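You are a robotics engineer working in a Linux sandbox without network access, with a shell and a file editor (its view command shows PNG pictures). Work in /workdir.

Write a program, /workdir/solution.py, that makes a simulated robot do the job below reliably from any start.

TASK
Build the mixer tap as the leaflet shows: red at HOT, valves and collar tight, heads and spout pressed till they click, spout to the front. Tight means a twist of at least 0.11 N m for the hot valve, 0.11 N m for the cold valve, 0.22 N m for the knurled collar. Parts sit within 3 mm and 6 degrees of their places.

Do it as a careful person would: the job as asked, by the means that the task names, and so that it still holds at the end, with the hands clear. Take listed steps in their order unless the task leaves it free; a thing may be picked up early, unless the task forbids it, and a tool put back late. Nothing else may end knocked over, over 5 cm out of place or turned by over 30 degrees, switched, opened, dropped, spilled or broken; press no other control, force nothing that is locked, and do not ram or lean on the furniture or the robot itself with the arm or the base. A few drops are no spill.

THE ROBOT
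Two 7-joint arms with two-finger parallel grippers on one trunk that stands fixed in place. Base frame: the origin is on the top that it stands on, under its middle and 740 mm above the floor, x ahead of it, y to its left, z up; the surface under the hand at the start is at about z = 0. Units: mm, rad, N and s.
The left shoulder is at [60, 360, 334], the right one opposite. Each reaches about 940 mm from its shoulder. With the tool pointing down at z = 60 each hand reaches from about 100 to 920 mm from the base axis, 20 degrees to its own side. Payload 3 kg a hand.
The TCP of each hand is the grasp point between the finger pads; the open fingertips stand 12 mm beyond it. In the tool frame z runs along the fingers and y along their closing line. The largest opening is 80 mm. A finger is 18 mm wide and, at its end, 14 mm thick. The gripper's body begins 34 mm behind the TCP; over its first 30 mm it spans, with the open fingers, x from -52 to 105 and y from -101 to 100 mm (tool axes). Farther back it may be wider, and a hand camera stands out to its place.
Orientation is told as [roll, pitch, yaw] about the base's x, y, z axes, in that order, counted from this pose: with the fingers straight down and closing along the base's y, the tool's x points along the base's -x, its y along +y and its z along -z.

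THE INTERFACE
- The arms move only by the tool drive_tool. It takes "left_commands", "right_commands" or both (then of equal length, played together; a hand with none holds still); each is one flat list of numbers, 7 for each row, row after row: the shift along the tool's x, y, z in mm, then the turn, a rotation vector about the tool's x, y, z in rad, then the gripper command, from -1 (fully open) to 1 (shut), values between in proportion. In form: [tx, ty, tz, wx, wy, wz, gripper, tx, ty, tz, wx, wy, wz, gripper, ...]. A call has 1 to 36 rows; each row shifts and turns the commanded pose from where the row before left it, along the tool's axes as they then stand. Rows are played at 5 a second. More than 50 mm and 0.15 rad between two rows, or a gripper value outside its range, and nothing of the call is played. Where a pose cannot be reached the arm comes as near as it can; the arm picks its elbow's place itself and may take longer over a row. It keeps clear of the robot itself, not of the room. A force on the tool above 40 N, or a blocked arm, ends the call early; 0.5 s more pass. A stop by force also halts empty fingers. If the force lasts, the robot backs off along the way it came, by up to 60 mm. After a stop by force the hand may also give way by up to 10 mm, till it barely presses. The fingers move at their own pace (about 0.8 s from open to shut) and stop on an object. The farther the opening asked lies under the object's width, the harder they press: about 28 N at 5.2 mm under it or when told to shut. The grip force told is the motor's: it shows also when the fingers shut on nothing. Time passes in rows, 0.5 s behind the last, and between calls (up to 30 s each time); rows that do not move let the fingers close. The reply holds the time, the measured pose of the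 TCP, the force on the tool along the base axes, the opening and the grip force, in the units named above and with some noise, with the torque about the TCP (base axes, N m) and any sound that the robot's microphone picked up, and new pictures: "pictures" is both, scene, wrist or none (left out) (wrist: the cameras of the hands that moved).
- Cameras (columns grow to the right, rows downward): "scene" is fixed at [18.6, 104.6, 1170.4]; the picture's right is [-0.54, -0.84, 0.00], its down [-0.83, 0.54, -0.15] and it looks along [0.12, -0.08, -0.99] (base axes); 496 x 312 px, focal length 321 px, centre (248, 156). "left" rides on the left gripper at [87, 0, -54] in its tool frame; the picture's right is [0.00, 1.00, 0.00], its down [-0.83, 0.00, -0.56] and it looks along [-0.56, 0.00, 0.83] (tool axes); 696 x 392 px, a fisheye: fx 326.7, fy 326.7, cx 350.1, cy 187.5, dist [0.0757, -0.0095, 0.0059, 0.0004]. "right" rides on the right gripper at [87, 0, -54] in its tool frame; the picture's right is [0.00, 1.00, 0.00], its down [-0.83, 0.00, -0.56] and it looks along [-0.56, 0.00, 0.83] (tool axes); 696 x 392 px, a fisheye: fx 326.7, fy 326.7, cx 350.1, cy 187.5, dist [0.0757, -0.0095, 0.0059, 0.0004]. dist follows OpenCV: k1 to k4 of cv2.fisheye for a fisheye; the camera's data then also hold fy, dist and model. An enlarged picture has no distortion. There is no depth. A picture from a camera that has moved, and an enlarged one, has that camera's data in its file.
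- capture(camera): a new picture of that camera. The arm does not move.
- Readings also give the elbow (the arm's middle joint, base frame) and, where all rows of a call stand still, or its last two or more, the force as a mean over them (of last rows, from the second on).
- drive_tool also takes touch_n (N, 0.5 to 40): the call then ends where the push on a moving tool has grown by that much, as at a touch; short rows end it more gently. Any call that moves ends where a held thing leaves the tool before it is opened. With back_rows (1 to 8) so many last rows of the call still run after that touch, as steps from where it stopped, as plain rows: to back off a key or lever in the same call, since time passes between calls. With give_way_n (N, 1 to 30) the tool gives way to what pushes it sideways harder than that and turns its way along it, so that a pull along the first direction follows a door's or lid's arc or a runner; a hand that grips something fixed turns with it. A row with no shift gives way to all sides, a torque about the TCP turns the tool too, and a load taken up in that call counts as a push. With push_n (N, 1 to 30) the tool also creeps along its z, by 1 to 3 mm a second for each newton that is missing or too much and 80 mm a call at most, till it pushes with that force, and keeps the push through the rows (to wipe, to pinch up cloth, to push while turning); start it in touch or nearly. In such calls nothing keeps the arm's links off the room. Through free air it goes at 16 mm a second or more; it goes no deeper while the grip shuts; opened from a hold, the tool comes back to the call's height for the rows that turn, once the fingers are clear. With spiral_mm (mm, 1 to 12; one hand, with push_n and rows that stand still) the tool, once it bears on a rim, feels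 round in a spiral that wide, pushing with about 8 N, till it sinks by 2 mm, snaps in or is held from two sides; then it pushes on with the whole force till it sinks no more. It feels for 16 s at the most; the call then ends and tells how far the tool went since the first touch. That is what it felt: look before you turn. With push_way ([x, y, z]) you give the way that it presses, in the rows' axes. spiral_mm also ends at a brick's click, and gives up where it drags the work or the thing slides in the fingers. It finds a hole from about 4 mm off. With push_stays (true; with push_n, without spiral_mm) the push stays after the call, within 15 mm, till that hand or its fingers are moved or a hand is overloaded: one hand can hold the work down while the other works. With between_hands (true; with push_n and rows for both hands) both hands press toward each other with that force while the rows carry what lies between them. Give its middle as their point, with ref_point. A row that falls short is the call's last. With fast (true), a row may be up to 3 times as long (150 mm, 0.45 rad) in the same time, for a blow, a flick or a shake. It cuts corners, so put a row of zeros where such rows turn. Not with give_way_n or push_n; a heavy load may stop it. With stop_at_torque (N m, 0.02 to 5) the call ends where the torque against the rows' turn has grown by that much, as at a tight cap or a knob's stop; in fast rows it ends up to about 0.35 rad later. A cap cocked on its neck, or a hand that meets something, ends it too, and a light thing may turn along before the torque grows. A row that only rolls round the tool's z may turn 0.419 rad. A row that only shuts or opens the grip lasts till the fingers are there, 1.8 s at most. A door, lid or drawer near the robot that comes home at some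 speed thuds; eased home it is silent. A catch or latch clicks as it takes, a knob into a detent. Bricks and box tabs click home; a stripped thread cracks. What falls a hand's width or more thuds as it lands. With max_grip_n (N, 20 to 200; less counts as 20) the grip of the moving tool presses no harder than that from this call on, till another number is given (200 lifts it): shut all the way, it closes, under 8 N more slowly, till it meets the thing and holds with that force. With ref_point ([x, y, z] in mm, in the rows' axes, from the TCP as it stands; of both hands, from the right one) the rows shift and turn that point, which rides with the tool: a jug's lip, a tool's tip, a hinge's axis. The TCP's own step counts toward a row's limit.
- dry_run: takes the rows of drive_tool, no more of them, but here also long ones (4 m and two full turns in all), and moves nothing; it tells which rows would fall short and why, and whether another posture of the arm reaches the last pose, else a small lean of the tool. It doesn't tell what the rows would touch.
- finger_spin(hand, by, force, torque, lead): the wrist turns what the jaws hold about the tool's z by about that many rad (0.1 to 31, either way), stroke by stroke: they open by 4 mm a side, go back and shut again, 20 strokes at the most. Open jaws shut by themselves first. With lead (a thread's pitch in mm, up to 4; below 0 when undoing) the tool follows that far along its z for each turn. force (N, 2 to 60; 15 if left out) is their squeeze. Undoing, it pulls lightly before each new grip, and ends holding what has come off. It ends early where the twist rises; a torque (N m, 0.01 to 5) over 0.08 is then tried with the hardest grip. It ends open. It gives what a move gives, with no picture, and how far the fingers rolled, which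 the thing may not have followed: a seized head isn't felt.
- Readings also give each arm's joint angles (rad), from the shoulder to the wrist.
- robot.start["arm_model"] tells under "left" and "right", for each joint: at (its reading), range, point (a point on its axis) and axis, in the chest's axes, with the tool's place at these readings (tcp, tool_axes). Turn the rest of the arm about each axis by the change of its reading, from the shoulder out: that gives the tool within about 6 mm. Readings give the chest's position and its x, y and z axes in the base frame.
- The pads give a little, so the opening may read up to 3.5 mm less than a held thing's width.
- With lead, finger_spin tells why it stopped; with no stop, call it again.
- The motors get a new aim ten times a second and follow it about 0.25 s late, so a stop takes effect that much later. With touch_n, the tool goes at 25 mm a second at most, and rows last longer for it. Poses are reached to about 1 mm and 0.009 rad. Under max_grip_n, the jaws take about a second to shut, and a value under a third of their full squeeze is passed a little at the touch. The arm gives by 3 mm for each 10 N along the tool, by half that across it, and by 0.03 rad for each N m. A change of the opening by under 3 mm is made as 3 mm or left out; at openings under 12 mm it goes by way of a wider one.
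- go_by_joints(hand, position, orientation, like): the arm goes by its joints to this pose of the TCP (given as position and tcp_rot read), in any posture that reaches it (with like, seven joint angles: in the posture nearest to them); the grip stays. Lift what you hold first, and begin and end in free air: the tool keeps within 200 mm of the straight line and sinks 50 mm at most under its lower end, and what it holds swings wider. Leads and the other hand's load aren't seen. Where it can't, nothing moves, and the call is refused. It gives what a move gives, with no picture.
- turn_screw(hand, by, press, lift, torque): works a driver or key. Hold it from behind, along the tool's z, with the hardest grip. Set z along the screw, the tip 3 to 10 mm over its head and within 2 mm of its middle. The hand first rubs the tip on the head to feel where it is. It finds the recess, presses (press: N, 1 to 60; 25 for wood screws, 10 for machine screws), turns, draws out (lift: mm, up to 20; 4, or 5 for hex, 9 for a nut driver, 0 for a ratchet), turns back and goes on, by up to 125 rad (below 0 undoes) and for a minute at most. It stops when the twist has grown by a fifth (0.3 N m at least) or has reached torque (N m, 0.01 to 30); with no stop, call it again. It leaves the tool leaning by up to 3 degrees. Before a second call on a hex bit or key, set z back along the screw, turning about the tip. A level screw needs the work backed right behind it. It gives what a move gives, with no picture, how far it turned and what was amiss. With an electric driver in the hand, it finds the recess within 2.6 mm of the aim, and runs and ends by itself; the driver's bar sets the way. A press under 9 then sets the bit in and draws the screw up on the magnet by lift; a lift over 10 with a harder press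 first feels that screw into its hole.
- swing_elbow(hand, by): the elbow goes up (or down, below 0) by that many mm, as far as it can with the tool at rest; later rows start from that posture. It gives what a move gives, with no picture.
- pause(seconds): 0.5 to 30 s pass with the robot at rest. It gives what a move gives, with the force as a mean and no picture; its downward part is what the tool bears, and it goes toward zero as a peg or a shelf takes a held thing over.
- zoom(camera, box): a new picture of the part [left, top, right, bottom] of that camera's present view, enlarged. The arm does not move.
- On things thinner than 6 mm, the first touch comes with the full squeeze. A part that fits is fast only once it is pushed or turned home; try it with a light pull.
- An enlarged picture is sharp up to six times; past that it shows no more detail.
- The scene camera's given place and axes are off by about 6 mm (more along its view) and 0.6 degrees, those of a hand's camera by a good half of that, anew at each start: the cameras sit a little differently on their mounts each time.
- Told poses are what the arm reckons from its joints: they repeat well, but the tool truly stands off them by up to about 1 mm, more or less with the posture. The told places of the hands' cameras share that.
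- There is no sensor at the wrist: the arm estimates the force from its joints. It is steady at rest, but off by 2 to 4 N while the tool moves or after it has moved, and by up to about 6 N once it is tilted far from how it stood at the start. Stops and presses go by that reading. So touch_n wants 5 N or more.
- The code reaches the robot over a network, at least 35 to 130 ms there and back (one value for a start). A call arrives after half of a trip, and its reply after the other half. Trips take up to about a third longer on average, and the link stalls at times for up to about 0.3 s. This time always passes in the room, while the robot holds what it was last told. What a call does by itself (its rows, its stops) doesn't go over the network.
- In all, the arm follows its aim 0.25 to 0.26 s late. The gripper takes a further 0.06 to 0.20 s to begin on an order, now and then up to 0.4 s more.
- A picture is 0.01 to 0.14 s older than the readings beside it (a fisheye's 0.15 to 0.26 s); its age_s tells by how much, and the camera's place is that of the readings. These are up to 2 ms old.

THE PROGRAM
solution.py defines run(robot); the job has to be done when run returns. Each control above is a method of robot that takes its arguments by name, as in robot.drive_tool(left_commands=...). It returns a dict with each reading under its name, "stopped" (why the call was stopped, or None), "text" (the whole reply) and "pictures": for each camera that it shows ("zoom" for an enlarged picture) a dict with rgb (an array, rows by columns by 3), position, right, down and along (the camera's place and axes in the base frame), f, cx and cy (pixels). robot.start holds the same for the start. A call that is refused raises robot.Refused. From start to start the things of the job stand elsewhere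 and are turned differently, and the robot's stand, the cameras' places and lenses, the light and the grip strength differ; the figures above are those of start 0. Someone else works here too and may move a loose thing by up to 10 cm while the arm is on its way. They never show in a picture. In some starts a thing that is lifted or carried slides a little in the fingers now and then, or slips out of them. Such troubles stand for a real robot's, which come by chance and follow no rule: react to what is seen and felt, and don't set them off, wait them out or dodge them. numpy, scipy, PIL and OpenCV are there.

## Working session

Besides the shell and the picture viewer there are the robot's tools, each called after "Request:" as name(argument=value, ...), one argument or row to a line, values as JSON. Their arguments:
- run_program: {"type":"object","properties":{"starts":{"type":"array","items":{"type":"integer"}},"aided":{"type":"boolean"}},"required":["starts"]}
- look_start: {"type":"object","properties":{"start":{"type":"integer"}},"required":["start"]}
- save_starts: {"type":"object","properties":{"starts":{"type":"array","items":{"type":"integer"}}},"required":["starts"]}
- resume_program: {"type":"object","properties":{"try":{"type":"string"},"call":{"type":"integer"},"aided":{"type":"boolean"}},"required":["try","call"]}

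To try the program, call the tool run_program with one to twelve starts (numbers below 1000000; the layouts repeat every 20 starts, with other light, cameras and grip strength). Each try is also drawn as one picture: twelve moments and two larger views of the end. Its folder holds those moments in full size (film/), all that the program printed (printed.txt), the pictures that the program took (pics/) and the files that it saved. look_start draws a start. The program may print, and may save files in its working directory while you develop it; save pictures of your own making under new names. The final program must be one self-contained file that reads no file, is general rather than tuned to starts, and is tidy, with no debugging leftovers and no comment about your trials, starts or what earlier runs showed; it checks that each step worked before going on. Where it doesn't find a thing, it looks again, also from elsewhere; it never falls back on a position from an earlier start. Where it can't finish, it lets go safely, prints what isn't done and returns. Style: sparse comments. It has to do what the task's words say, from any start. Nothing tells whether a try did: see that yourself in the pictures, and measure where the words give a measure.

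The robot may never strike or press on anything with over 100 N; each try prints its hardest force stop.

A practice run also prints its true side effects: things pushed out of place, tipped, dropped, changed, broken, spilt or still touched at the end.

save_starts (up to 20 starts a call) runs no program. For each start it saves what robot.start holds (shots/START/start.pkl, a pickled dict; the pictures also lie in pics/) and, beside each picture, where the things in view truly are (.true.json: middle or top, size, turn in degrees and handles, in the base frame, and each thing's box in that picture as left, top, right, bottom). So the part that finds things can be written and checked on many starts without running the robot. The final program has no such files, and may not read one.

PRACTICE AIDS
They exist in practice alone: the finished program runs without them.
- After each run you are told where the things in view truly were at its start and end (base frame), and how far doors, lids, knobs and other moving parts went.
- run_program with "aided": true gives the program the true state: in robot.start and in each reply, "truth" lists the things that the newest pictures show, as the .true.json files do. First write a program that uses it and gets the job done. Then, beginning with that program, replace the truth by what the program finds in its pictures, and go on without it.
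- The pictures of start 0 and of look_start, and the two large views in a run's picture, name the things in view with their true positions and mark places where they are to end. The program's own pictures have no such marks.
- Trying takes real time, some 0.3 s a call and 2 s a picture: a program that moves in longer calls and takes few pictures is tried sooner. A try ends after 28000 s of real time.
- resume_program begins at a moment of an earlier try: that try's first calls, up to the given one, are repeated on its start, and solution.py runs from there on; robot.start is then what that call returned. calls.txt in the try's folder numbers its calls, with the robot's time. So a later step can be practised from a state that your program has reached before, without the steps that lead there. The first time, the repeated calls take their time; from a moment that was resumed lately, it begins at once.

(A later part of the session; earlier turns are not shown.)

```bash
cd /workdir && cat src/d_arm.py src/e_plan.py
```

```text
# ---------------------------------------------------------------- moving

class Setback(Exception):
    """A step did not work; it may be tried again."""


class Missing(Setback):
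    """A part has to be looked for again."""


def required(result, complaint):
    if result is None:
        raise Setback(complaint)
    return result


class Arm:
    """One arm with its gripper and camera. Both arms share the newest readings."""

    def __init__(self, robot, side, readings):
        self.robot, self.side, self.readings = robot, side, readings
        self.lens = robot.start['pictures'][side]
        self.mount, self.mount_axes = MOUNT, MOUNT_AXES
        self.asked_opening = self.opening
        self.load, self.way_out, self.clicked = None, None, False

    def read(self, name):
        return np.array(self.readings[f'{self.side}_{name}'], float)

    p = property(lambda self: self.read('position'))
    R = property(lambda self: Rotation.from_euler('xyz', self.read('tcp_rot')).as_matrix() @ TOOL_DOWN)
    q = property(lambda self: self.read('joint angles'))
    opening = property(lambda self: float(self.read('grip_width')))

    def tool(self):
        balls = hand_balls(max(self.opening, self.asked_opening))
        return balls if self.load is None else np.vstack([balls, self.load.balls()])

    def call(self, control, **arguments):
        reply = getattr(self.robot, control)(**arguments)
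        self.readings.update(reply)
        self.clicked |= any(line.startswith('heard') and ('snap' in line or 'click' in line) for line in reply['text'].split('\n'))
        if self.load is not None and self.opening < 4:
            load, self.load = self.load, None
            load.part.foot = self.p + self.R @ load.foot
            raise Missing(f'the {load.part.name} slipped out of the fingers')
        return reply

    def drive(self, rows, **options):
        grip = float(np.clip(1 - self.asked_opening / 40, -1, 1))
        commands = [float(v) for row in rows for v in (*row, grip)]
        return self.call('drive_tool', **{self.side + '_commands': commands}, **options)

    def rows_to(self, p, R, step):
        twist = Rotation.from_matrix(self.R.T @ R).as_rotvec()
        shift = p - self.p
        n = int(np.clip(np.ceil(max(np.linalg.norm(shift) / step, np.linalg.norm(twist) / 0.12)), 1, 34))
        return [[*(shift / n @ self.R @ rotation(twist * i / n)), *(twist / n)] for i in range(n)]

    def line(self, p, R, step=20., rest=0, **options):
        return self.drive(self.rows_to(p, R, step) + [[0] * 6] * rest, **options)

    def reach(self, p, R, step=20., **options):
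        """A straight move that has to arrive."""
        reply = self.line(p, R, step, **options)
        if reply['stopped']:
            self.rest(1.)
        if reply['stopped'] or np.linalg.norm(self.p - p) > 5:
            raise Setback(f'the {self.side} hand was held up')

    def withdraw(self):
        if self.way_out is not None:
            self.line(self.way_out, self.R, step=8)
            self.way_out = None

    def settle(self, p, R):
        for _ in range(4):
            if np.linalg.norm((self.p - p) * [1, 1, 0.3]) < 0.5 and Rotation.from_matrix(self.R.T @ R).magnitude() < 0.01:
                break
            self.drive(0.55 * np.array(self.rows_to(p, R, 20.)))

    def in_reach(self, points, R):
        steps = np.diff([self.p, *points], axis=0) @ R
        commands = [float(v) for step in steps for v in (*step, 0, 0, 0, np.clip(1 - self.asked_opening / 40, -1, 1))]
        return 'fall short' not in self.robot.dry_run(**{self.side + '_commands': commands})['text']

    def jump(self, q):
        _, _, p, R = forward(self.side, q)
        try:
            reply = self.call('go_by_joints', hand=self.side, position=p.tolist(), like=q.tolist(),
                              orientation=Rotation.from_matrix(R @ TOOL_DOWN).as_euler('xyz').tolist())
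        except self.robot.Refused:
            if abs(q - self.q).max() > 0.45:
                raise
            reply = self.line(p, R, step=10, touch_n=15)
        if reply['stopped']:
            self.rest(1.)
            raise Setback(f'the {self.side} arm was stopped on its way')

    def roll(self, angle, sink=0., **options):
        n = int(abs(angle) / 0.11) + 1
        return self.drive([[0, 0, sink / n, 0, 0, angle / n]] * n, **options)

    def roll_to(self, R):
        self.roll(Rotation.from_matrix(self.R.T @ R).as_rotvec()[2])

    def rest(self, seconds=0.5):
        return self.call('pause', seconds=seconds)

    def set_opening(self, width):
        self.asked_opening = width
        return self.drive([[0] * 6] * 2)

    def camera(self, picture):
        return View(picture, self.p + self.R @ self.mount, self.R @ self.mount_axes)

    def picture(self):
        self.rest()
        return self.camera(self.robot.capture(camera=self.side)['pictures'][self.side])

    def enlarged(self, box):
        return self.robot.zoom(camera=self.side, box=[int(v) for v in box])['pictures']['zoom']

    def close_up(self, point, half):
        """An enlarged picture of at least `half` mm around a point."""
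        self.rest()
        whole = self.camera(self.lens)
        px = int(np.clip(half * whole.scale(point), 58, whole.size[1] // 2))
        middle = np.clip(whole.project(point), px, whole.size - px).astype(int)
        return self.camera(self.enlarged([*(middle - px), *(middle + px)]))

    def view_of(self, part, foot, axes):
        if part.height > 100:
            return self.picture()
        return self.close_up(foot + axes[:, 2] * part.height / 2, 40)

    def push_down(self, force, **options):
        return self.drive([[0] * 6] * 10, push_n=force, push_way=(-UP @ self.R).tolist(), **options)

    def calibrate(self):
        self.set_opening(80)
        lens = View(self.lens, MOUNT, MOUNT_AXES)
        columns = lens.project([[5, -50, -4], [5, 50, -4]])[:, 0].astype(int)
        pictures = [self.enlarged([u - 66, lens.size[1] - 132, u + 66, lens.size[1]]) for u in columns]
        mount, axes, share = fit_mount(pictures, self.opening)
        if share > 0.7:
            self.mount, self.mount_axes = mount, axes
        return share > 0.7


# ---------------------------------------------------------------- planning

OTHER = {'left': 'right', 'right': 'left'}
PARKED = [np.array([swing, -0.45, 0, 1.45, 0, 2.0, -0.8]) for swing in (0., -0.8, -1.55)]
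SWING = np.array([1, 1, 1, 1, 0.7, 0.7, 0.4])
Grips = namedtuple('Grips', 'p R opening penalty')
Stance = namedtuple('Stance', 'merit arm p R opening hover posture parking')


def alike(q, other):
    return abs(q - other).max() < 0.25


class Room:
    """What stands on the bench, and collision-free ways around it."""

    def __init__(self, arms):
        self.arms = arms
        self.solids = {'unseen': [Solid([600, 0, 0], [450, 1000, 280])]}
        self.set_walls(np.array([225., 200., 0.]))
        self.random = np.random.default_rng(0)
        self.failed = []

    def set_walls(self, tap):
        """The back wall, its shelf and the side wall, which stand fixed around the tap."""
        self.solids['walls'] = [Solid(at_height(tap, 0) + centre, half) for centre, half in (
            ([745, 0, 500], [200, 2000, 1500]), ([520, 0, 1240], [200, 2000, 500]), ([0, -1090, 500], [2000, 200, 1500]))]

    def thing_gap(self, balls, skip=()):
        flat = balls.reshape(-1, 4)
        low, high = (flat[:, :3] - flat[:, 3:]).min(0) - 60, (flat[:, :3] + flat[:, 3:]).max(0) + 60
        near = [s for name, solids in self.solids.items() if name not in skip for s in solids
                if (s.centre + s.extent > low).all() and (s.centre - s.extent < high).all()]
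        return solid_gap(balls, near)

    def gaps(self, side, q, tool, skip=(), others=None):
        """Free room of postures: toward the things, and toward the robot for each posture of the other arm."""
        balls = arm_balls(side, q, tool)
        outer, moving = np.concatenate(balls[3:7], -2), np.concatenate(balls[1:], -2)
        things = np.minimum(self.thing_gap(balls[7], skip), self.thing_gap(outer) - 15)
        things = np.minimum(things, (outer[..., 2] - outer[..., 3]).min(-1) - 15)
        own = np.minimum.reduce([solid_gap(moving, MAST),
                                 ball_gap(np.concatenate(balls[5:], -2), np.concatenate(balls[:2], -2)),
                                 ball_gap(np.concatenate(balls[6:], -2), balls[2]),
                                 ball_gap(balls[7], balls[5][..., :5, :]) + 8]) - 2
        other = self.arms[OTHER[side]]
        between = [ball_gap(moving, np.vstack(arm_balls(other.side, o, other.tool()))) / 2 - 5
                   for o in ([other.q] if others is None else others)]
        return things, np.minimum(own, between)

    def chain(self, side, points, R, tool, skip=(), roll_room=0.):
        """The best run of neighbouring postures through points: (merit, postures, parking of the other arm)."""
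        sets = [postures(side, p, R) for p in points]
        if not all(len(s) for s in sets):
            return None
        run = [sets[0]]
        for s in sets[1:]:
            run.append(s[((run[-1][:, None] - s) ** 2).sum(-1).argmin(1)])
        run = np.stack(run, 1)
        lengths = np.linalg.norm(np.diff(points, axis=0), axis=1)
        swerve = (abs(np.diff(run, axis=1)).max(-1) / (0.15 + lengths / 110)).max(-1, initial=0)
        margin = joint_margin(run).min(1)
        roll = np.minimum(run[..., 6] - JOINT_RANGE[6, 0], JOINT_RANGE[6, 1] - run[..., 6]).min(1)
        elbow = forward(side, run[:, 0])[0][3][:, 2]
        merit = (1.5 * np.sqrt(np.minimum(margin / 0.3, 1)) - 1.5 - np.maximum(swerve - 0.4, 0)
                 - np.maximum(480 - elbow, 0) / 400 - 0.12 * abs(run[:, 0, [2, 4]]).sum(1) - 0.05 * abs(run[:, 0, 6] + 0.8))
        order = [i for i in np.argsort(-merit) if swerve[i] < 1 and margin[i] > 0.03 and roll[i] > roll_room][:24]
        if not order:
            return None
        other = self.arms[OTHER[side]]
        parkings = [other.q] if self.arms[side].load else [
            q for q in PARKED if self.thing_gap(np.vstack(arm_balls(other.side, q, other.tool())[3:])) > 20]
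        things, robot = self.gaps(side, run[order], tool, skip, parkings)
        robot = np.minimum(robot.min(-1), 25)
        things, free = things.min(-1), robot.max(0)
        merit = np.where((things > 1) & (free > 0.5), merit[order] + 0.6 * np.log(np.maximum(free, 0.5) / 25), -np.inf)
        i = merit.argmax()
        if merit[i] == -np.inf:
            return None
        return merit[i], run[order[i]], parkings[np.argmax(robot[:, i] * [1 if alike(q, other.q) else 0.7 for q in parkings])]

    def stance(self, arms, grips, rise, skip=(), sweep=0., watched=None):
        """The best of the arms and grips to work in, coming straight from `rise` away; or None."""
        tools, hovers = hand_balls(grips.opening), grips.p + rise
        hands = np.concatenate([placed(tools, grips.p + share * rise, grips.R) for share in (0, 0.15, 0.4, 0.7, 1)]
                               + [placed(tools, grips.p, grips.R @ turn(2, sweep * k / 4)) for k in range(-4, 5) if sweep], -2)
        things, robot = self.thing_gap(hands, skip), solid_gap(hands, MAST + COLUMNS) - 2
        order = np.flatnonzero((things > 1.5) & (robot > 0.5) & ((hands[..., 2] - hands[..., 3]).min(-1) > 0.5))
        merits = 0.5 * np.log(np.minimum(things[order] / 12, 1)) - grips.penalty[order]
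        if watched is not None and len(order):
            merits -= 2 * self.hidden_share((hovers + grips.R @ MOUNT)[order], watched, skip)
        hopes = merits + 0.6 * np.log(np.minimum(robot[order] / 25, 1))
        best = None
        for hope, merit, i in sorted(zip(hopes, merits, order), reverse=True)[:150]:
            for arm in arms:
                doubt = sum(failed.arm is arm and np.linalg.norm(failed.p - grips.p[i]) < 15
                            and np.linalg.norm(failed.R - grips.R[i]) < 0.3 for failed in self.failed)
                found = (best is None or hope - doubt > best.merit + 0.1) and self.chain(
                    arm.side, [hovers[i], grips.p[i]], grips.R[i], tools[i], skip, sweep)
                if found and (best is None or merit - doubt + found[0] > best.merit):
                    best = Stance(merit - doubt + found[0], arm, *(v[i] for v in grips[:3]), hovers[i], found[1][0], found[2])
        return best

    def hidden_share(self, eyes, points, skip):
        lines = np.linspace(points, eyes[:, None], 25, axis=2)[:, :, 1:]
        return (self.thing_gap(np.concatenate([lines, 0 * lines[..., :1]], -1), skip) < 0).mean(1)

    def take_up(self, stance):
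        other = self.arms[OTHER[stance.arm.side]]
        self.failed.append(stance)
        if not alike(other.q, stance.parking):
            if not any(alike(stance.arm.q, q) for q in PARKED) and any(alike(other.q, q) for q in PARKED):
                self.travel(stance.arm, PARKED[0])
            self.travel(other, stance.parking)
        self.travel(stance.arm, stance.posture)
        self.failed.pop()

    def way(self, arm, goal, margin):
        """Postures that lead to the goal by straight joint moves: the direct way, bent until it keeps clear."""
        tool, ends = arm.tool(), np.array([arm.q, goal])

        def free(q):
            things, robot = self.gaps(arm.side, q, tool)
            hand = placed(tool, *forward(arm.side, q)[2:])
            return np.stack([things, (hand[..., 2] - hand[..., 3]).min(-1), 2 * robot[0], 200 * joint_margin(q)], -1)

        def lack(q, share=1.):
            away = abs(q[..., None, :] - ends).max(-1)[..., None]
            wanted = np.minimum(margin, (at_ends + 60 * away).min(-2))
            return np.maximum(np.minimum(wanted, share * wanted) - free(q), 0)

        def clear(a, b, share):
            return not lack(np.linspace(a, b, int(np.linalg.norm((b - a) * SWING) / 0.03) + 2), share).any()

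        def corners(x):
            return np.vstack([ends[0], x.reshape(-1, 7), ends[1]])

        def cost(x):
            return np.r_[lack(blend @ corners(x)).ravel(), strides @ corners(x).ravel()]

        def slopes(x):
            nudged = lack((blend @ corners(x))[:, None] + 1e-3 * np.eye(8, 7, -1))
            rise = np.einsum('njk,nc->nkcj', (nudged[:, 1:] - nudged[:, :1]) / 1e-3, blend)
            return np.vstack([rise.reshape(-1, 42), strides])[:, 7:-7]

        at_ends = free(ends) - 2
        if clear(*ends, 0.8):
            return [goal]
        blend = np.maximum(1 - abs(np.linspace(0, 5, 41)[1:-1, None] - np.arange(6)), 0)
        strides = 12 * np.kron(np.diff(np.eye(6), axis=0), np.diag(SWING))
        direct, arch = np.linspace(*ends, 6)[1:-1], np.array([[0.7], [1], [1], [0.7]])
        for attempt in range(12):
            guess = direct + arch * (attempt % 3 + 1) / 3 * (PARKED[0] - direct) * [attempt % 2, 1, 1, 1, 1, 1, 0]
            guess += arch * self.random.normal(0, 0.05 * attempt, 7)
            path = list(corners(least_squares(cost, guess.ravel(), slopes, ftol=0.01, max_nfev=40).x))
            if all(clear(a, b, 0.5) for a, b in zip(path, path[1:])):
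                for i in range(4, 0, -1):
                    if clear(path[i - 1], path[i + 1], 0.8):
                        del path[i]
                return path[1:]
        return None

    def travel(self, arm, goal):
        for margin, hop in ((40, 1.1), (25, 0.6), (55, 0.4), (14, 0.3)):
            try:
                for q in self.way(arm, goal, margin) or []:
                    for step in np.linspace(arm.q, q, int((abs(q - arm.q) * SWING).max() / hop) + 2)[1:]:
                        arm.jump(step)
            except arm.robot.Refused:
                continue
            _, _, p, R = forward(arm.side, goal)
            if np.linalg.norm(arm.p - p) < 8 and np.linalg.norm(arm.R - R) < 0.1:
                return
        raise Setback(f'no free way for the {arm.side} arm')

    def park(self, arm):
        if not any(alike(arm.q, q) for q in PARKED):
            self.travel(arm, PARKED[0])
```

```bash
cd /workdir && cat src/f_parts.py
```

```text
# ---------------------------------------------------------------- the parts

HOVER = 65.
PLAIN, COLOURED, BRASS = (0, 0), (1, 0), (0, 1)
ROUND = np.arange(48) * np.pi / 24
NEAR = np.linspace(-1.3, 1.3, 20)
FAR = NEAR + np.pi


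def best_fit(fits):
    return max(fits, key=lambda fit: fit[0])


def upright(x):
    return at_height(x, 0), np.eye(3)


def grips_at(spot, yaw, tilt, opening, penalty=0., lean=0., aside=0.):
    """Holds with the fingertips just clear of the bench; a positive tilt raises the camera's side."""
    yaw, tilt, opening, penalty, lean, aside = np.broadcast_arrays(np.atleast_1d(yaw), tilt, opening, penalty, lean, aside)
    R = turn(2, yaw) @ TOOL_DOWN @ turn(0, lean) @ turn(1, tilt)
    p = spot + aside[:, None] * R[..., 0]
    lowest = 2 + 9 * abs(R[:, 2, 0]) + (opening / 2 + 14) * abs(R[:, 2, 1]) + 12 * abs(R[:, 2, 2])
    return Grips(p + R[..., 2] * (np.maximum(lowest - p[:, 2], 0) / R[:, 2, 2])[:, None], R, opening, penalty)


def round_marks(eye, rings, sides=()):
    """Edge points, tangents and signs of a turned thing, as seen from a point in its own axes.

    A ring is (height, radius, sign, arc); its sign is +1 if dark inside, -1 if light inside and 0 if faint.
    A side is (low, high, radius).
    """
    z, radius, sign, angle = np.hstack([np.broadcast_arrays(*ring) for ring in rings] + [
        np.broadcast_arrays(np.linspace(low, high, 10), r, -1, way * np.arccos(min(r / np.hypot(*eye[:2]), 1)))
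        for low, high, r in sides for way in (1, -1)])
    angle = angle + np.arctan2(eye[1], eye[0])
    tangents = heading(angle + np.where(sign < 0, -1, 1) * np.pi / 2)
    tangents[len(z) - 20 * len(sides):] = UP
    return radius[:, None] * heading(angle) + np.outer(z, UP), tangents, sign


class Shape:
    """Something round that is known by its edges."""
    least_contrast = 0.15
    rings = sides = ()

    def __init__(self, *rings):
        self.rings = rings

    def marks(self, eye):
        return round_marks(eye, self.rings, self.sides)

    def image(self, view):
        return view.shades()

    def trace(self, view, pose, guess, spread, search, strict=False):
        """Fits the edges of the thing at pose(x) to a picture; gives a score (0 to 1), its foot and its axes."""
        foot, axes = pose(guess)
        marks = self.marks((view.position - foot) @ axes)
        used = marks[2] != 0 if strict else view.shows(view.project(foot + marks[0] @ axes.T))
        if np.count_nonzero(marks[2][used]) < 15:
            return 0., foot, axes
        points, tangents, signs = (m[used] for m in marks)
        image, either_way, px = self.image(view), (signs <= 0) & (not strict), view.scale(foot + axes @ points.mean(0))

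        def outline(x):
            foot, axes = pose(x)
            return view.edge(foot + points @ axes.T, tangents @ axes.T)

        x, share = find_outline(image, outline, guess, np.array(spread, float), px, search, either_way)
        uv, normals = outline(x)
        contrast = np.median(rise(image, uv, max(0.8 * px, 1.5) * normals, either_way)[signs != 0])
        return share * np.clip(contrast / self.least_contrast, 0, 1) ** 3, *pose(x)


class Part(Shape):
    """A part of the tap. Its foot meets the tap at the height `entry`, is let go at `rest` and ends at `home`."""
    sections = ()
    width = grip_height = entry = rest = home = twist = target = None
    clicks = False
    lift = 18
    swivels = (0.,)

    def __init__(self, name, seat, colour=None):
        self.name, self.seat, self.colour = name, seat, colour
        self.foot, self.axes = None, np.eye(3)
        self.height = self.sections[-1][1]

    @property
    def middle(self):
        return self.foot + self.axes[:, 2] * self.height / 2

    @property
    def stands(self):
        return self.axes[2, 2] > 0.8

    def solids(self):
        return [Solid(self.foot + self.axes[:, 2] * (low + high) / 2, [radius + 0.5, (high - low) / 2], self.axes, barrel=True)
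                for low, high, radius, _ in self.sections]

    def balls(self):
        return np.array([[0, 0, (low + high) / 2, np.hypot(radius, (high - low) / 2)] for low, high, radius, _ in self.sections])

    def grips(self):
        """Groups of grips that hold the part alike, the best first."""
        return [grips_at(self.foot + self.grip_height * UP, ROUND, tilt, self.width + 14, 2 * abs(tilt))
                for tilt in (0, 0.3, -0.3, 0.6)]

    def approach(self, R):
        """Where the open hand comes from."""
        return HOVER * unit(UP - R[..., 2])

    def awkward_grips(self, random, count=8000):
        """All sorts of holds, good enough to move the part to a better spot."""
        yaw, tilt, lean, rise, aside = random.uniform([0, -0.7, -1, 0, -2], [2 * np.pi, 0.9, 1, 7, 2], (count, 5)).T
        lean = 0.3 * lean ** 3
        return grips_at(self.foot + np.outer(self.grip_height + rise, UP), yaw, tilt, self.width + 9 + 20 * abs(lean),
                        abs(tilt) + 5 * abs(lean) + rise / 8 + abs(aside) / 8, lean, aside)

    def rests(self, view, pixel):
        """The ways it may rest at a spot of a picture: (pose, guesses, spread) for each."""
        return [(upright, [view.on_level(pixel, self.height - 2)[:2]], [3, 3])]

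    def identify(self, view, pixel):
        return best_fit(self.fit(view, *rest) for rest in self.rests(view, pixel))

    def fit(self, view, pose, guesses, spread):
        return self.trace(view, pose, guesses[0], spread, 7, strict=True)

    def shifted(self, x):
        swing = turn(2, x[2])
        return self.middle + at_height(x, 0) + swing @ (self.foot - self.middle), swing @ self.axes

    def refit(self, view):
        return self.trace(view, self.shifted, np.zeros(3), [3, 3, 0.1], 7)


class ColouredPart(Part):
    """A part that is found by comparing a drawing of its coloured sections with the picture."""

    def refit(self, view):
        return self.fit(view, self.shifted, [np.zeros(3)], [3, 3, 0.1])

    def shown(self, axes):
        return self.sections

    def drawn(self, view, foot, axes, frame):
        canvas = np.zeros((240, 240, 2), np.float32)
        level = (view.position - foot) @ axes[:, 2]
        for low, high, radius, paint in sorted(self.shown(axes), key=lambda s: -max(s[0] - level, level - s[1])):
            rims = np.vstack([radius * heading(ROUND) + z * UP for z in (low, high)])
            corners = np.clip(view.project(foot + rims @ axes.T) * frame[0, 0] + frame[:, 2], -2000, 2000)
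            cv2.fillConvexPoly(canvas, cv2.convexHull(np.int32(corners * 16)), paint, shift=4)
        return canvas

    def fit(self, view, pose, guesses, spread):
        foot, axes = pose(np.mean(guesses, 0))
        middle = foot + axes[:, 2] * self.height / 2
        k = 3 / view.scale(middle)
        frame = np.column_stack([k * np.eye(2), 120 - k * view.project(middle)])
        layers = np.dstack([view.tint(self.colour) - 0.42, view.tint('brass') - 0.62])
        seen = np.clip(4 * cv2.warpAffine(blur(layers, 0.5 / k), frame, (240, 240), borderValue=(-1, -1)) + 0.5, 0, 1)
        weights = np.float32([1, 0.3 * any(s[3] == BRASS for s in self.sections)])

        def misses(x, sigma):
            difference = (self.drawn(view, *pose(x), frame) - seen) * weights
            return blur(cv2.resize(difference, (80, 80), interpolation=cv2.INTER_AREA), sigma).ravel()

        def refined(guess):
            x = np.array(guess, float)
            for sigma in (3.5, 3.5, 2, 2, 1, 1, 0.6, 0.6, 0.6):
                steps = np.diag(spread) * 0.1 * max(sigma, 1)
                slopes = np.stack([misses(x + d, sigma) - misses(x - d, sigma) for d in steps], 1) / (0.2 * max(sigma, 1))
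                x -= spread * np.linalg.solve(slopes.T @ slopes + np.eye(len(x)), slopes.T @ misses(x, sigma) + (x - guess) / spread)
            return x

        starts = sorted(guesses, key=lambda x: np.linalg.norm(misses(x, 2)))[:3]
        best = min(map(refined, starts), key=lambda x: np.linalg.norm(misses(x, 0.6)))
        pair = self.drawn(view, *pose(best), frame)[..., 0], seen[..., 0]
        return float(np.minimum(*pair).sum() / (np.maximum(*pair).sum() + 1)), *pose(best)


class Valve(ColouredPart):
    sections = ((0, 10, 8.6, COLOURED), (10, 18, 8.6, BRASS), (18, 29, 11.5, BRASS), (29, 34.4, 9.1, COLOURED),
                (34.4, 58, 4, BRASS))
    width, grip_height = 24, 32
    entry, rest, home, twist = 102, 90, 84, 0.4
    target = Shape((100.6, 9.8, 1, ROUND))

    def marks(self, eye):
        rings = [(0, 8.4, -1, NEAR if eye[2] > 0 else FAR), (10.2, 8.8, -1, NEAR), (34.7, 9, -1, FAR if eye[2] > 35 else NEAR)]
        return round_marks(eye, rings + [(29, 9.1, -1, NEAR)] * bool(eye[2] > 29), [(1, 8, 8.6), (30, 34, 9.1)])

    def image(self, view):
        return view.tint(self.colour)

    def shown(self, axes):
        return self.sections[2:] if axes[2, 2] > 0.8 else self.sections

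    @property
    def bearing(self):
        return np.arctan2(self.axes[1, 2], self.axes[0, 2])

    def grips(self):
        if self.stands:
            return super().grips()
        return [grips_at(self.foot + 26.5 * self.axes[:, 2], self.bearing, tilt, 38, 0.75 - tilt) for tilt in (0.75, 0.6)]

    def awkward_grips(self, random, count=8000):
        if self.stands:
            return super().awkward_grips(random, count)
        holds = np.array([(0, 24, 0, 33), (0.2, 5, 0, 26), (0.3, 16, 0, 33), (0.3, 32, 0, 33), (0.5, 29, np.pi / 2, 67), (1.2, 49, 0, 18)])
        penalty, along, across, opening = random.choice(holds, count).T
        tilt, skew, aside = random.uniform([-0.6, -1, -6.5], [0.8, 1, 6.5], (count, 3)).T
        skew = np.where(across == 0, 0.4 * skew ** 3, 0.1 * skew)
        yaw = self.bearing + across + skew + np.pi * random.integers(2, size=count)
        return grips_at(self.foot + np.outer(along, self.axes[:, 2]), yaw, tilt, opening + 15 * abs(skew),
                        penalty + abs(tilt) + 3 * abs(skew) + abs(aside) / 10, aside=aside)

    @staticmethod
    def lying(x):
        return at_height(x, 11.3) - 20 * heading(x[2]), turn(2, x[2]) @ turn(1, np.pi / 2)

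    def rests(self, view, pixel):
        spot = view.on_level(pixel, 14)
        return [(lambda x: (at_height(x, 4), np.eye(3)), [view.on_level(pixel, 40)[:2]], [3, 3]),
                (self.lying, [at_height(spot + along * heading(a), a) for a in ROUND[::2] for along in (-14, 0, 14)], [3, 3, 0.2])]


class Head(ColouredPart):
    sections = ((0, 21.5, 20.6, PLAIN), (21.5, 26.3, 20.6, COLOURED), (26.3, 29.5, 15, COLOURED), (29.5, 32, 7, COLOURED))
    rings = ((21.6, 21, -1, NEAR), (26.8, 20.6, 0, NEAR), (0, 17.5, 0, NEAR), (27.2, 20, -1, FAR))
    width, grip_height = 42, 19
    entry, rest, home, clicks = 142, 126.3, 126.3, True


class Shroud(Part):
    sections = ((0, 5, 22.3, PLAIN), (5, 43, 20, PLAIN))
    rings = ((43.4, 6.82, 1, ROUND), (0.5, 22.3, 0, NEAR))
    least_contrast = 0.6
    width, grip_height = 40, 38
    entry, rest, home = 142, 82, 82


class Bush(Part):
    sections = ((0, 22, 12.7, PLAIN), (22, 25, 15.65, PLAIN))
    rings = ((25, 11.05, 1, ROUND), (25, 15.65, -1, ROUND), (0.6, 12.7, 0, NEAR))
    width, grip_height = 31, 29
    entry, rest, home = 112, 97, 90
    target = Shape((112, 14, 1, ROUND), (112, 15, -1, FAR))


class Collar(Part):
    sections = ((0, 20, 21.5, PLAIN),)
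    rings = ((20.3, 12., 1, ROUND), (20.3, 19.1, -1, ROUND))
    width, grip_height = 43, 19
    entry, rest, home, twist = 115, 105.3, 99.1, 0.5
    target = Shape((115, 11.05, 1, ROUND), (115, 15.65, -1, ROUND))


class Spout(Part):
    """Its own x axis points to the outlet."""
    sections = ((0, 39, 10, PLAIN), (39, 48, 14, PLAIN), (48, 154, 11, PLAIN))
    rings = ((45.4, 13.8, -1, ROUND), (48.3, 10.9, 1, ROUND))
    width, grip_height, lift = 22, 146, 45
    entry, rest, home, clicks = 119, 81, 81, True
    swivels = np.linspace(-0.15, 0.15, 13)

    @staticmethod
    def bend(angles):
        return np.stack([60 - 60 * np.cos(angles), 0 * angles, 154 + 60 * np.sin(angles)], -1)

    def line(self):
        return np.vstack([np.outer(np.arange(54, 154, 5), UP), self.bend(np.linspace(0, np.pi, 38)), [[120, 0, 149], [120, 0, 144]]])

    def balls(self):
        centres = np.vstack([np.outer([10, 25, 42], UP), self.line()[::3], [[120, 0, 132]]])
        return np.column_stack([centres, np.full(len(centres), 13.)])

    def solids(self):
        corners = np.vstack([[0, 0, 10], self.bend(np.linspace(0, np.pi, 7)), [120, 0, 130]]) @ self.axes.T + self.foot
        return [rod(a, b, 14) for a, b in zip(corners, corners[1:])]

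    def grips(self):
        holds = [grips_at(self.grip_height * UP, np.pi + swing, 0.7, 44, penalty)
                 for swing, penalty in ((1.05, 0), (-1.05, 0), (0.6, 0.4), (-0.6, 0.4), (0, 0.9))]
        return [hold._replace(p=self.foot + hold.p @ self.axes.T, R=self.axes @ hold.R) for hold in holds]

    def approach(self, R):
        return R[..., 2] * [-170, -170, -60]

    def marks(self, eye):
        centres = self.line()
        along, sight = unit(np.gradient(centres, axis=0)), eye - centres
        across = np.cross(along, sight)
        near = np.minimum(10.8 / np.linalg.norm(across, axis=1, keepdims=True), 1)
        toward, aside = 10.8 * near * unit(np.cross(across, along)), 10.8 * np.sqrt(1 - near ** 2) * unit(across)
        tube = np.vstack([centres + toward + aside, centres + toward - aside]), np.vstack([along, along]), np.zeros(2 * len(centres))
        marks = [np.concatenate(pair) for pair in zip(tube, super().marks(eye))]
        sight, offsets = unit(eye - marks[0])[:, None], centres - marks[0][:, None]
        beside = offsets - sight * np.maximum((offsets * sight).sum(-1, keepdims=True), 0)
        return [m[np.linalg.norm(beside, axis=-1).min(1) > 10.6] for m in marks]

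    def refit(self, view):
        def pose(x):
            return self.foot + at_height(x, 0), rotation(x[2:]) @ self.axes

        return best_fit(self.trace(view, pose, np.r_[0, 0, 0, 0, swivel], [3, 3, 0.005, 0.005, 0.03], 8) for swivel in self.swivels)


class Load:
    """A part in the fingers; foot and axes are in the tool frame."""

    def __init__(self, part, p, R):
        self.part = part
        self.foot, self.axes = (part.foot - p) @ R, R.T @ part.axes

    def balls(self):
        return placed(self.part.balls(), self.foot, self.axes)

    def tool_pose(self, foot, axes):
        R = axes @ self.axes.T
        return foot - R @ self.foot, R

    def grips(self, foot, axes, opening):
        return Grips(*self.tool_pose(foot, axes), np.full(len(axes), opening), np.zeros(len(axes)))

    def centre(self):
        """Closing fingers push the part to their middle."""
        self.foot[1] -= (self.foot + self.axes[:, 2] * self.part.height / 2)[1]

    def look(self, arm):
        """How the part sits in the fingers, as the camera sees it: a score, its foot and its axes."""
        def pose(x):
            swing = turn(1, x[3]) @ turn(0, x[4]) @ rotation(x[5] * self.axes[:, 2])
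            return arm.p + arm.R @ (swing @ self.foot + x[:3]), arm.R @ swing @ self.axes

        view = arm.view_of(self.part, *pose(np.zeros(6)))
        score, foot, axes = best_fit(self.part.trace(view, pose, np.r_[np.zeros(5), swivel], [2, 0.5, 2, 0.1, 0.005, 0.03], 5)
                                     for swivel in self.part.swivels)
        return score, (foot - arm.p) @ arm.R, arm.R.T @ axes
```

```bash
cd /workdir && cat src/g_survey.py src/h_bench.py
```

```text
# ---------------------------------------------------------------- the bench from above

CELL = 2.
GRID = np.stack(np.meshgrid(np.arange(-70, 700, CELL), np.arange(-900, 900, CELL), [0.], indexing='ij'), -1)[:, :, 0]
DECK_TOP, PLATE_TOP, RACK_TOP, BLOCK_TOP = 58., 81., 18., 35.


def without_hand(view):
    rays = view.ray(np.stack(np.meshgrid(*map(np.arange, view.size)), -1)) @ view.axes @ MOUNT_AXES.T
    for *centre, radius in hand_balls(80):
        view.rgb[rays @ unit(centre - MOUNT) > np.cos((radius + 4) / np.linalg.norm(centre - MOUNT))] = np.nan
    return view


def from_above(view, image, z):
    """An image as a map of the level z, NaN where the picture ends."""
    uv = view.project(GRID + z * UP).astype(np.float32)
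    return cv2.remap(image, uv[..., 0], uv[..., 1], cv2.INTER_LINEAR, borderValue=np.nan)


def greyness(view):
    """About 0 on the bench's wood, 1 on grey things and -1 on orange ones."""
    tint = view.tint('blue')
    return np.clip((tint - np.nanpercentile(tint, 25)) / 0.35, -1, 1)


def agreed(views, layer, z, rank=0):
    """The map of what the views agree on: the lowest value, or the next lowest, at each spot."""
    maps = np.sort([from_above(view, layer(view), z) for view in views], 0)
    return np.nan_to_num(maps[rank])


def best_place(layers, angles, allowed=True):
    """Where and how turned a pattern of boxes (weight, u, v, half u, half v) fits its maps best."""
    reach = max(np.hypot(abs(b[1]) + b[3], abs(b[2]) + b[4]) for _, boxes in layers for b in boxes) // CELL + 1
    offsets = CELL * np.stack(np.mgrid[-reach:reach + 1, -reach:reach + 1], -1)
    best = -np.inf, None, None
    for angle in angles:
        local = offsets @ turn(2, angle)[:2, :2]
        score = 0
        for image, boxes in layers:
            cover = [np.clip((box[3:] - abs(local - box[1:3])) / CELL + 0.5, 0, 1).prod(-1) for box in boxes]
            score = score + cv2.filter2D(image, -1, np.float32(sum(box[0] * c / c.sum() for box, c in zip(boxes, cover))))
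        score = np.where(allowed, score, -np.inf)
        cell = np.unravel_index(score.argmax(), score.shape)
        if score[cell] > best[0]:
            best = float(score[cell]), GRID[cell], angle
    return best


def find_tap(views):
    """The deck's middle and its turn; its own y axis runs from COLD to HOT."""
    def label(colour):
        return agreed(views, lambda v: blur(np.clip(3 * v.tint(colour) - 0.8, 0, 1), 1.), DECK_TOP, 1)

    rim = [(0.25, u, v, du, dv) for s in (1, -1) for u, v, du, dv in ((58 * s, 0, 7, 160), (0, 150 * s, 10, 65))]
    around = [(-0.25, u, v, du, dv) for s in (1, -1) for u, v, du, dv in ((72 * s, 0, 7, 160), (0, 170 * s, 10, 65))]
    layers = [(label('red'), [(1, -49, 90, 10, 25)]), (label('blue'), [(1, -49, -90, 10, 25)]),
              (agreed(views, greyness, DECK_TOP, 1), rim + around)]
    _, _, angle = best_place(layers, ROUND)
    return best_place(layers, angle + np.radians(np.arange(-4, 4.1)))


def find_leaflet(views, tap):
    """The middle and the turn of the leaflet's lower edge."""
    boxes = [(1, 12, 0, 12, 205), (-0.8, -12, 0, 12, 205), (-0.1, 12, 235, 12, 20), (-0.1, 12, -235, 12, 20)]
    behind = abs(GRID[..., 0] - tap[0] - 240) < 150
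    return best_place([(agreed(views, greyness, 0), boxes)], np.radians(np.arange(-40, 41, 1.5)), behind)


def find_holder(views, half, top, allowed):
    """An orange wooden holder with a steel bracket at either end."""
    u, v = half
    wood = [(1, 0, 0, u, v)] + [(-0.25, *box) for s in (1, -1) for box in ((s * (u + 8), 0, 6, v), (0, s * (v + 8), u, 6))]
    brackets = [(weight, x, s * (v + 10), dx, 8) for s in (1, -1) for weight, x, dx in ((0.3, 0, 10), (-0.15, 20, 7), (-0.15, -20, 7))]
    layers = [(agreed(views, lambda view: np.maximum(-greyness(view), 0), top, 1), wood),
              (np.maximum(-agreed(views, lambda view: -greyness(view), 3, 1), 0), brackets)]
    return best_place(layers, ROUND[:24], allowed)


def find_outlet(views, stem):
    """The way that the spout's grey bend points from its stem."""
    angles = np.radians(np.arange(360))
    bends = stem + Spout.bend(np.linspace(1, 2.2, 12)) @ turn(2, -angles)
    seen = np.array([np.where(v.shows(v.project(bends)), sample(blur(greyness(v), 2), v.project(bends))[..., 0], np.nan) for v in views])
    score = np.nan_to_num(seen).mean((0, 2))
    weights = np.maximum(score - 0.5 * score.max() - 0.5 * np.median(score), 0) * (abs(wrap(angles - angles[score.argmax()])) < 0.3)
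    return float(np.angle(weights @ np.exp(1j * angles)))


def peaks(image, least, count):
    cells = np.argwhere((image > least) & (image >= cv2.dilate(image, np.ones((17, 17)))))
    return [tuple(cell) for cell in sorted(cells, key=lambda cell: -image[tuple(cell)])[:count]]


def likely_spots(view, allowed):
    """Spots worth a closer look, as (colour, point): patches of red or blue, and light rings around a dark middle."""
    allowed = allowed & (blur(np.float32(from_above(view, greyness(view), 25) < 0.45), 14) > 0.33)
    spots = []
    for colour in ('red', 'blue'):
        patch = blur(np.nan_to_num(from_above(view, np.clip(3 * view.tint(colour) - 0.9, 0, 1), 25)), 5)
        spots += [(colour, GRID[cell] + 25 * UP) for cell in peaks(patch * allowed, 0.05, 5)]
    light = from_above(view, view.tint('white'), 30)
    score = 0
    for radius, sigma in ((10.5, 1.2), (14, 2.)):
        ring = np.sort([cv2.warpAffine(light, np.column_stack([np.eye(2), radius / CELL * heading(a)[:2]]), light.shape[::-1])
                        for a in ROUND[::4]], 0)[3]
        score = np.maximum(score, np.nan_to_num(ring - blur(light, sigma)))
    return spots + [(None, GRID[cell] + 30 * UP) for cell in peaks(score * allowed, 0.25, 10)]


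# ---------------------------------------------------------------- knowing the bench

OUTLOOKS = [[(x, side * y, z) for side in (1, -1) for y in ys] for x, ys, z in (
    (290, (110, 330, 540), 520), (210, (10, 190, 520), 480), (380, (30, 230, 450), 480))]
HOT, MIDDLE, COLD = 90, 0, -90
Sighting = namedtuple('Sighting', 'score kind foot axes')


class Bench:
    """Where the tap, its holders and the loose parts are."""

    def __init__(self, room, parts):
        self.room, self.loose = room, list(parts)
        self.centre = self.axes = self.bare = None
        self.measured = {}

    def seat(self, along):
        """A seat's axis as measured, or else reckoned from those that are."""
        centres = [spot - self.axes[:, 1] * known for known, spot in self.measured.items()] or [self.centre]
        return self.measured.get(along, np.mean(centres, 0) + self.axes[:, 1] * along)

    def note(self, part, foot, axes):
        part.foot, part.axes = foot, axes
        self.room.solids[part.name] = part.solids()

    def look_down(self, eye):
        arm = self.room.arms['left' if eye[1] > 0 else 'right']
        stance = self.room.stance([arm], grips_at(np.add(eye, [40., 0, -90]), 0, 0.6, 80), 0 * UP)
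        if stance is None:
            return arm, None
        self.room.take_up(stance)
        arm.set_opening(80)
        return arm, without_hand(arm.picture())

    @staticmethod
    def matched(parts, sightings, least):
        """The best sighting of each part that has one."""
        found = {}
        for sighting in sorted(sightings, key=lambda s: -s.score):
            takers = [part for part in parts if (type(part), part.colour) == sighting.kind and part not in found]
            if takers and sighting.score > least and all(flat_distance(sighting.foot, s.foot) > 18 for s in found.values()):
                found[takers[0]] = sighting
        return found

    def inspect(self, arm, view, parts, sightings):
        """Adds to the sightings what enlarged pictures of the view's likely spots show."""
        known = [part.middle for part in self.loose if part not in parts and part.foot is not None]
        for colour, point in likely_spots(view, (abs(GRID[..., 1] - view.position[1]) < 260) & (GRID[..., 0] < 620)):
            sure = self.matched(parts, sightings, 0.72)
            kinds = {(type(part), colour): part for part in parts if part.colour == colour and part not in sure}
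            if kinds and all(flat_distance(point, spot) > 18 for spot in known + [s.foot for s in sure.values()]):
                close = arm.close_up(point, 50)
                score, foot, axes, kind = best_fit((*part.identify(close, close.project(point)), kind) for kind, part in kinds.items())
                if score > 0.5:
                    sightings.append(Sighting(score - flat_distance(foot, view.position) / 2000, kind, foot, axes))

    def search(self, parts, rounds):
        """Looks for parts from one round of outlooks after another; yields the views so far and what is still missing."""
        views, sightings = [], []
        for outlooks in rounds:
            for eye in outlooks:
                arm, view = self.look_down(eye)
                if view is not None:
                    views.append(view)
                    self.inspect(arm, view, parts, sightings)
            found = self.matched(parts, sightings, 0)
            for part, sighting in found.items():
                self.note(part, sighting.foot, sighting.axes)
            yield views, [part for part in parts if part not in found]

    def find_again(self, part):
        x, y = (290, 0) if part.foot is None else part.middle[:2]
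        nearby = [(np.clip(x + dx, 210, 420), np.clip(y + dy, -600, 600), 480) for dx, dy in ((0, 0), (-70, 90), (70, -90))]
        others = sorted(sum(OUTLOOKS, []), key=lambda eye: abs(eye[1] - y))
        if all(missing for _, missing in self.search([part], [[eye] for eye in nearby + others])):
            raise Missing(f'the {part.name} was not found')

    def find_fittings(self, views, spout):
        score, centre, angle = find_tap(views)
        if score < 0.55:
            return False
        clear = GRID[..., 0] < centre[0] + 220
        rack = find_holder(views, (25, 57.5), RACK_TOP, clear)
        block = find_holder(views, (30, 30), BLOCK_TOP, clear & (np.linalg.norm(GRID - rack[1], axis=-1) > 90))
        leaflet = find_leaflet(views, centre)
        if min(rack[0], block[0], leaflet[0]) < 0.35:
            return False
        self.set_fittings((centre, angle), rack[1:], block[1:], leaflet[1:])
        self.bare = blur(abs(agreed(views, greyness, 0, 1)), 15) < 0.2
        self.note(spout, block[1] + 3 * UP, turn(2, find_outlet(views, block[1] + 3 * UP)) @ turn(1, 0.035))
        return True

    def set_fittings(self, tap, rack, block, leaflet):
        def box(place, half_x, half_y, top):
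            return Solid(place[0], [half_x, half_y, top], turn(2, place[1]))

        self.centre, self.axes = tap[0], turn(2, tap[1])
        self.room.set_walls(self.centre)
        self.room.solids.pop('unseen', None)
        slope = turn(2, leaflet[1]) @ turn(1, -0.94)
        self.room.solids.update(
            deck=[box(tap, 66, 161, DECK_TOP), box(tap, 30, 120, PLATE_TOP), box(tap, 11, 179, 3)],
            seats=[Solid(self.seat(along), [radius, top], barrel=True) for along, radius, top in
                   ((HOT, 15, 102), (MIDDLE, 17, 112), (COLD, 15, 102))],
            rack=[box(rack, 26, 59, RACK_TOP), box(rack, 11, 77, 3)],
            block=[box(block, 31, 31, BLOCK_TOP), box(block, 11, 49, 3)],
            leaflet=[Solid(leaflet[0] + slope @ [164, 0, -30], [168, 220, 36], slope)])

    def survey(self):
        spout = next(part for part in self.loose if isinstance(part, Spout))
        for views, missing in self.search([part for part in self.loose if part is not spout], OUTLOOKS):
            if (self.centre is not None or self.find_fittings(views, spout)) and not missing:
                break
        if self.centre is None:
            raise Setback('the tap and its holders were not found')
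```

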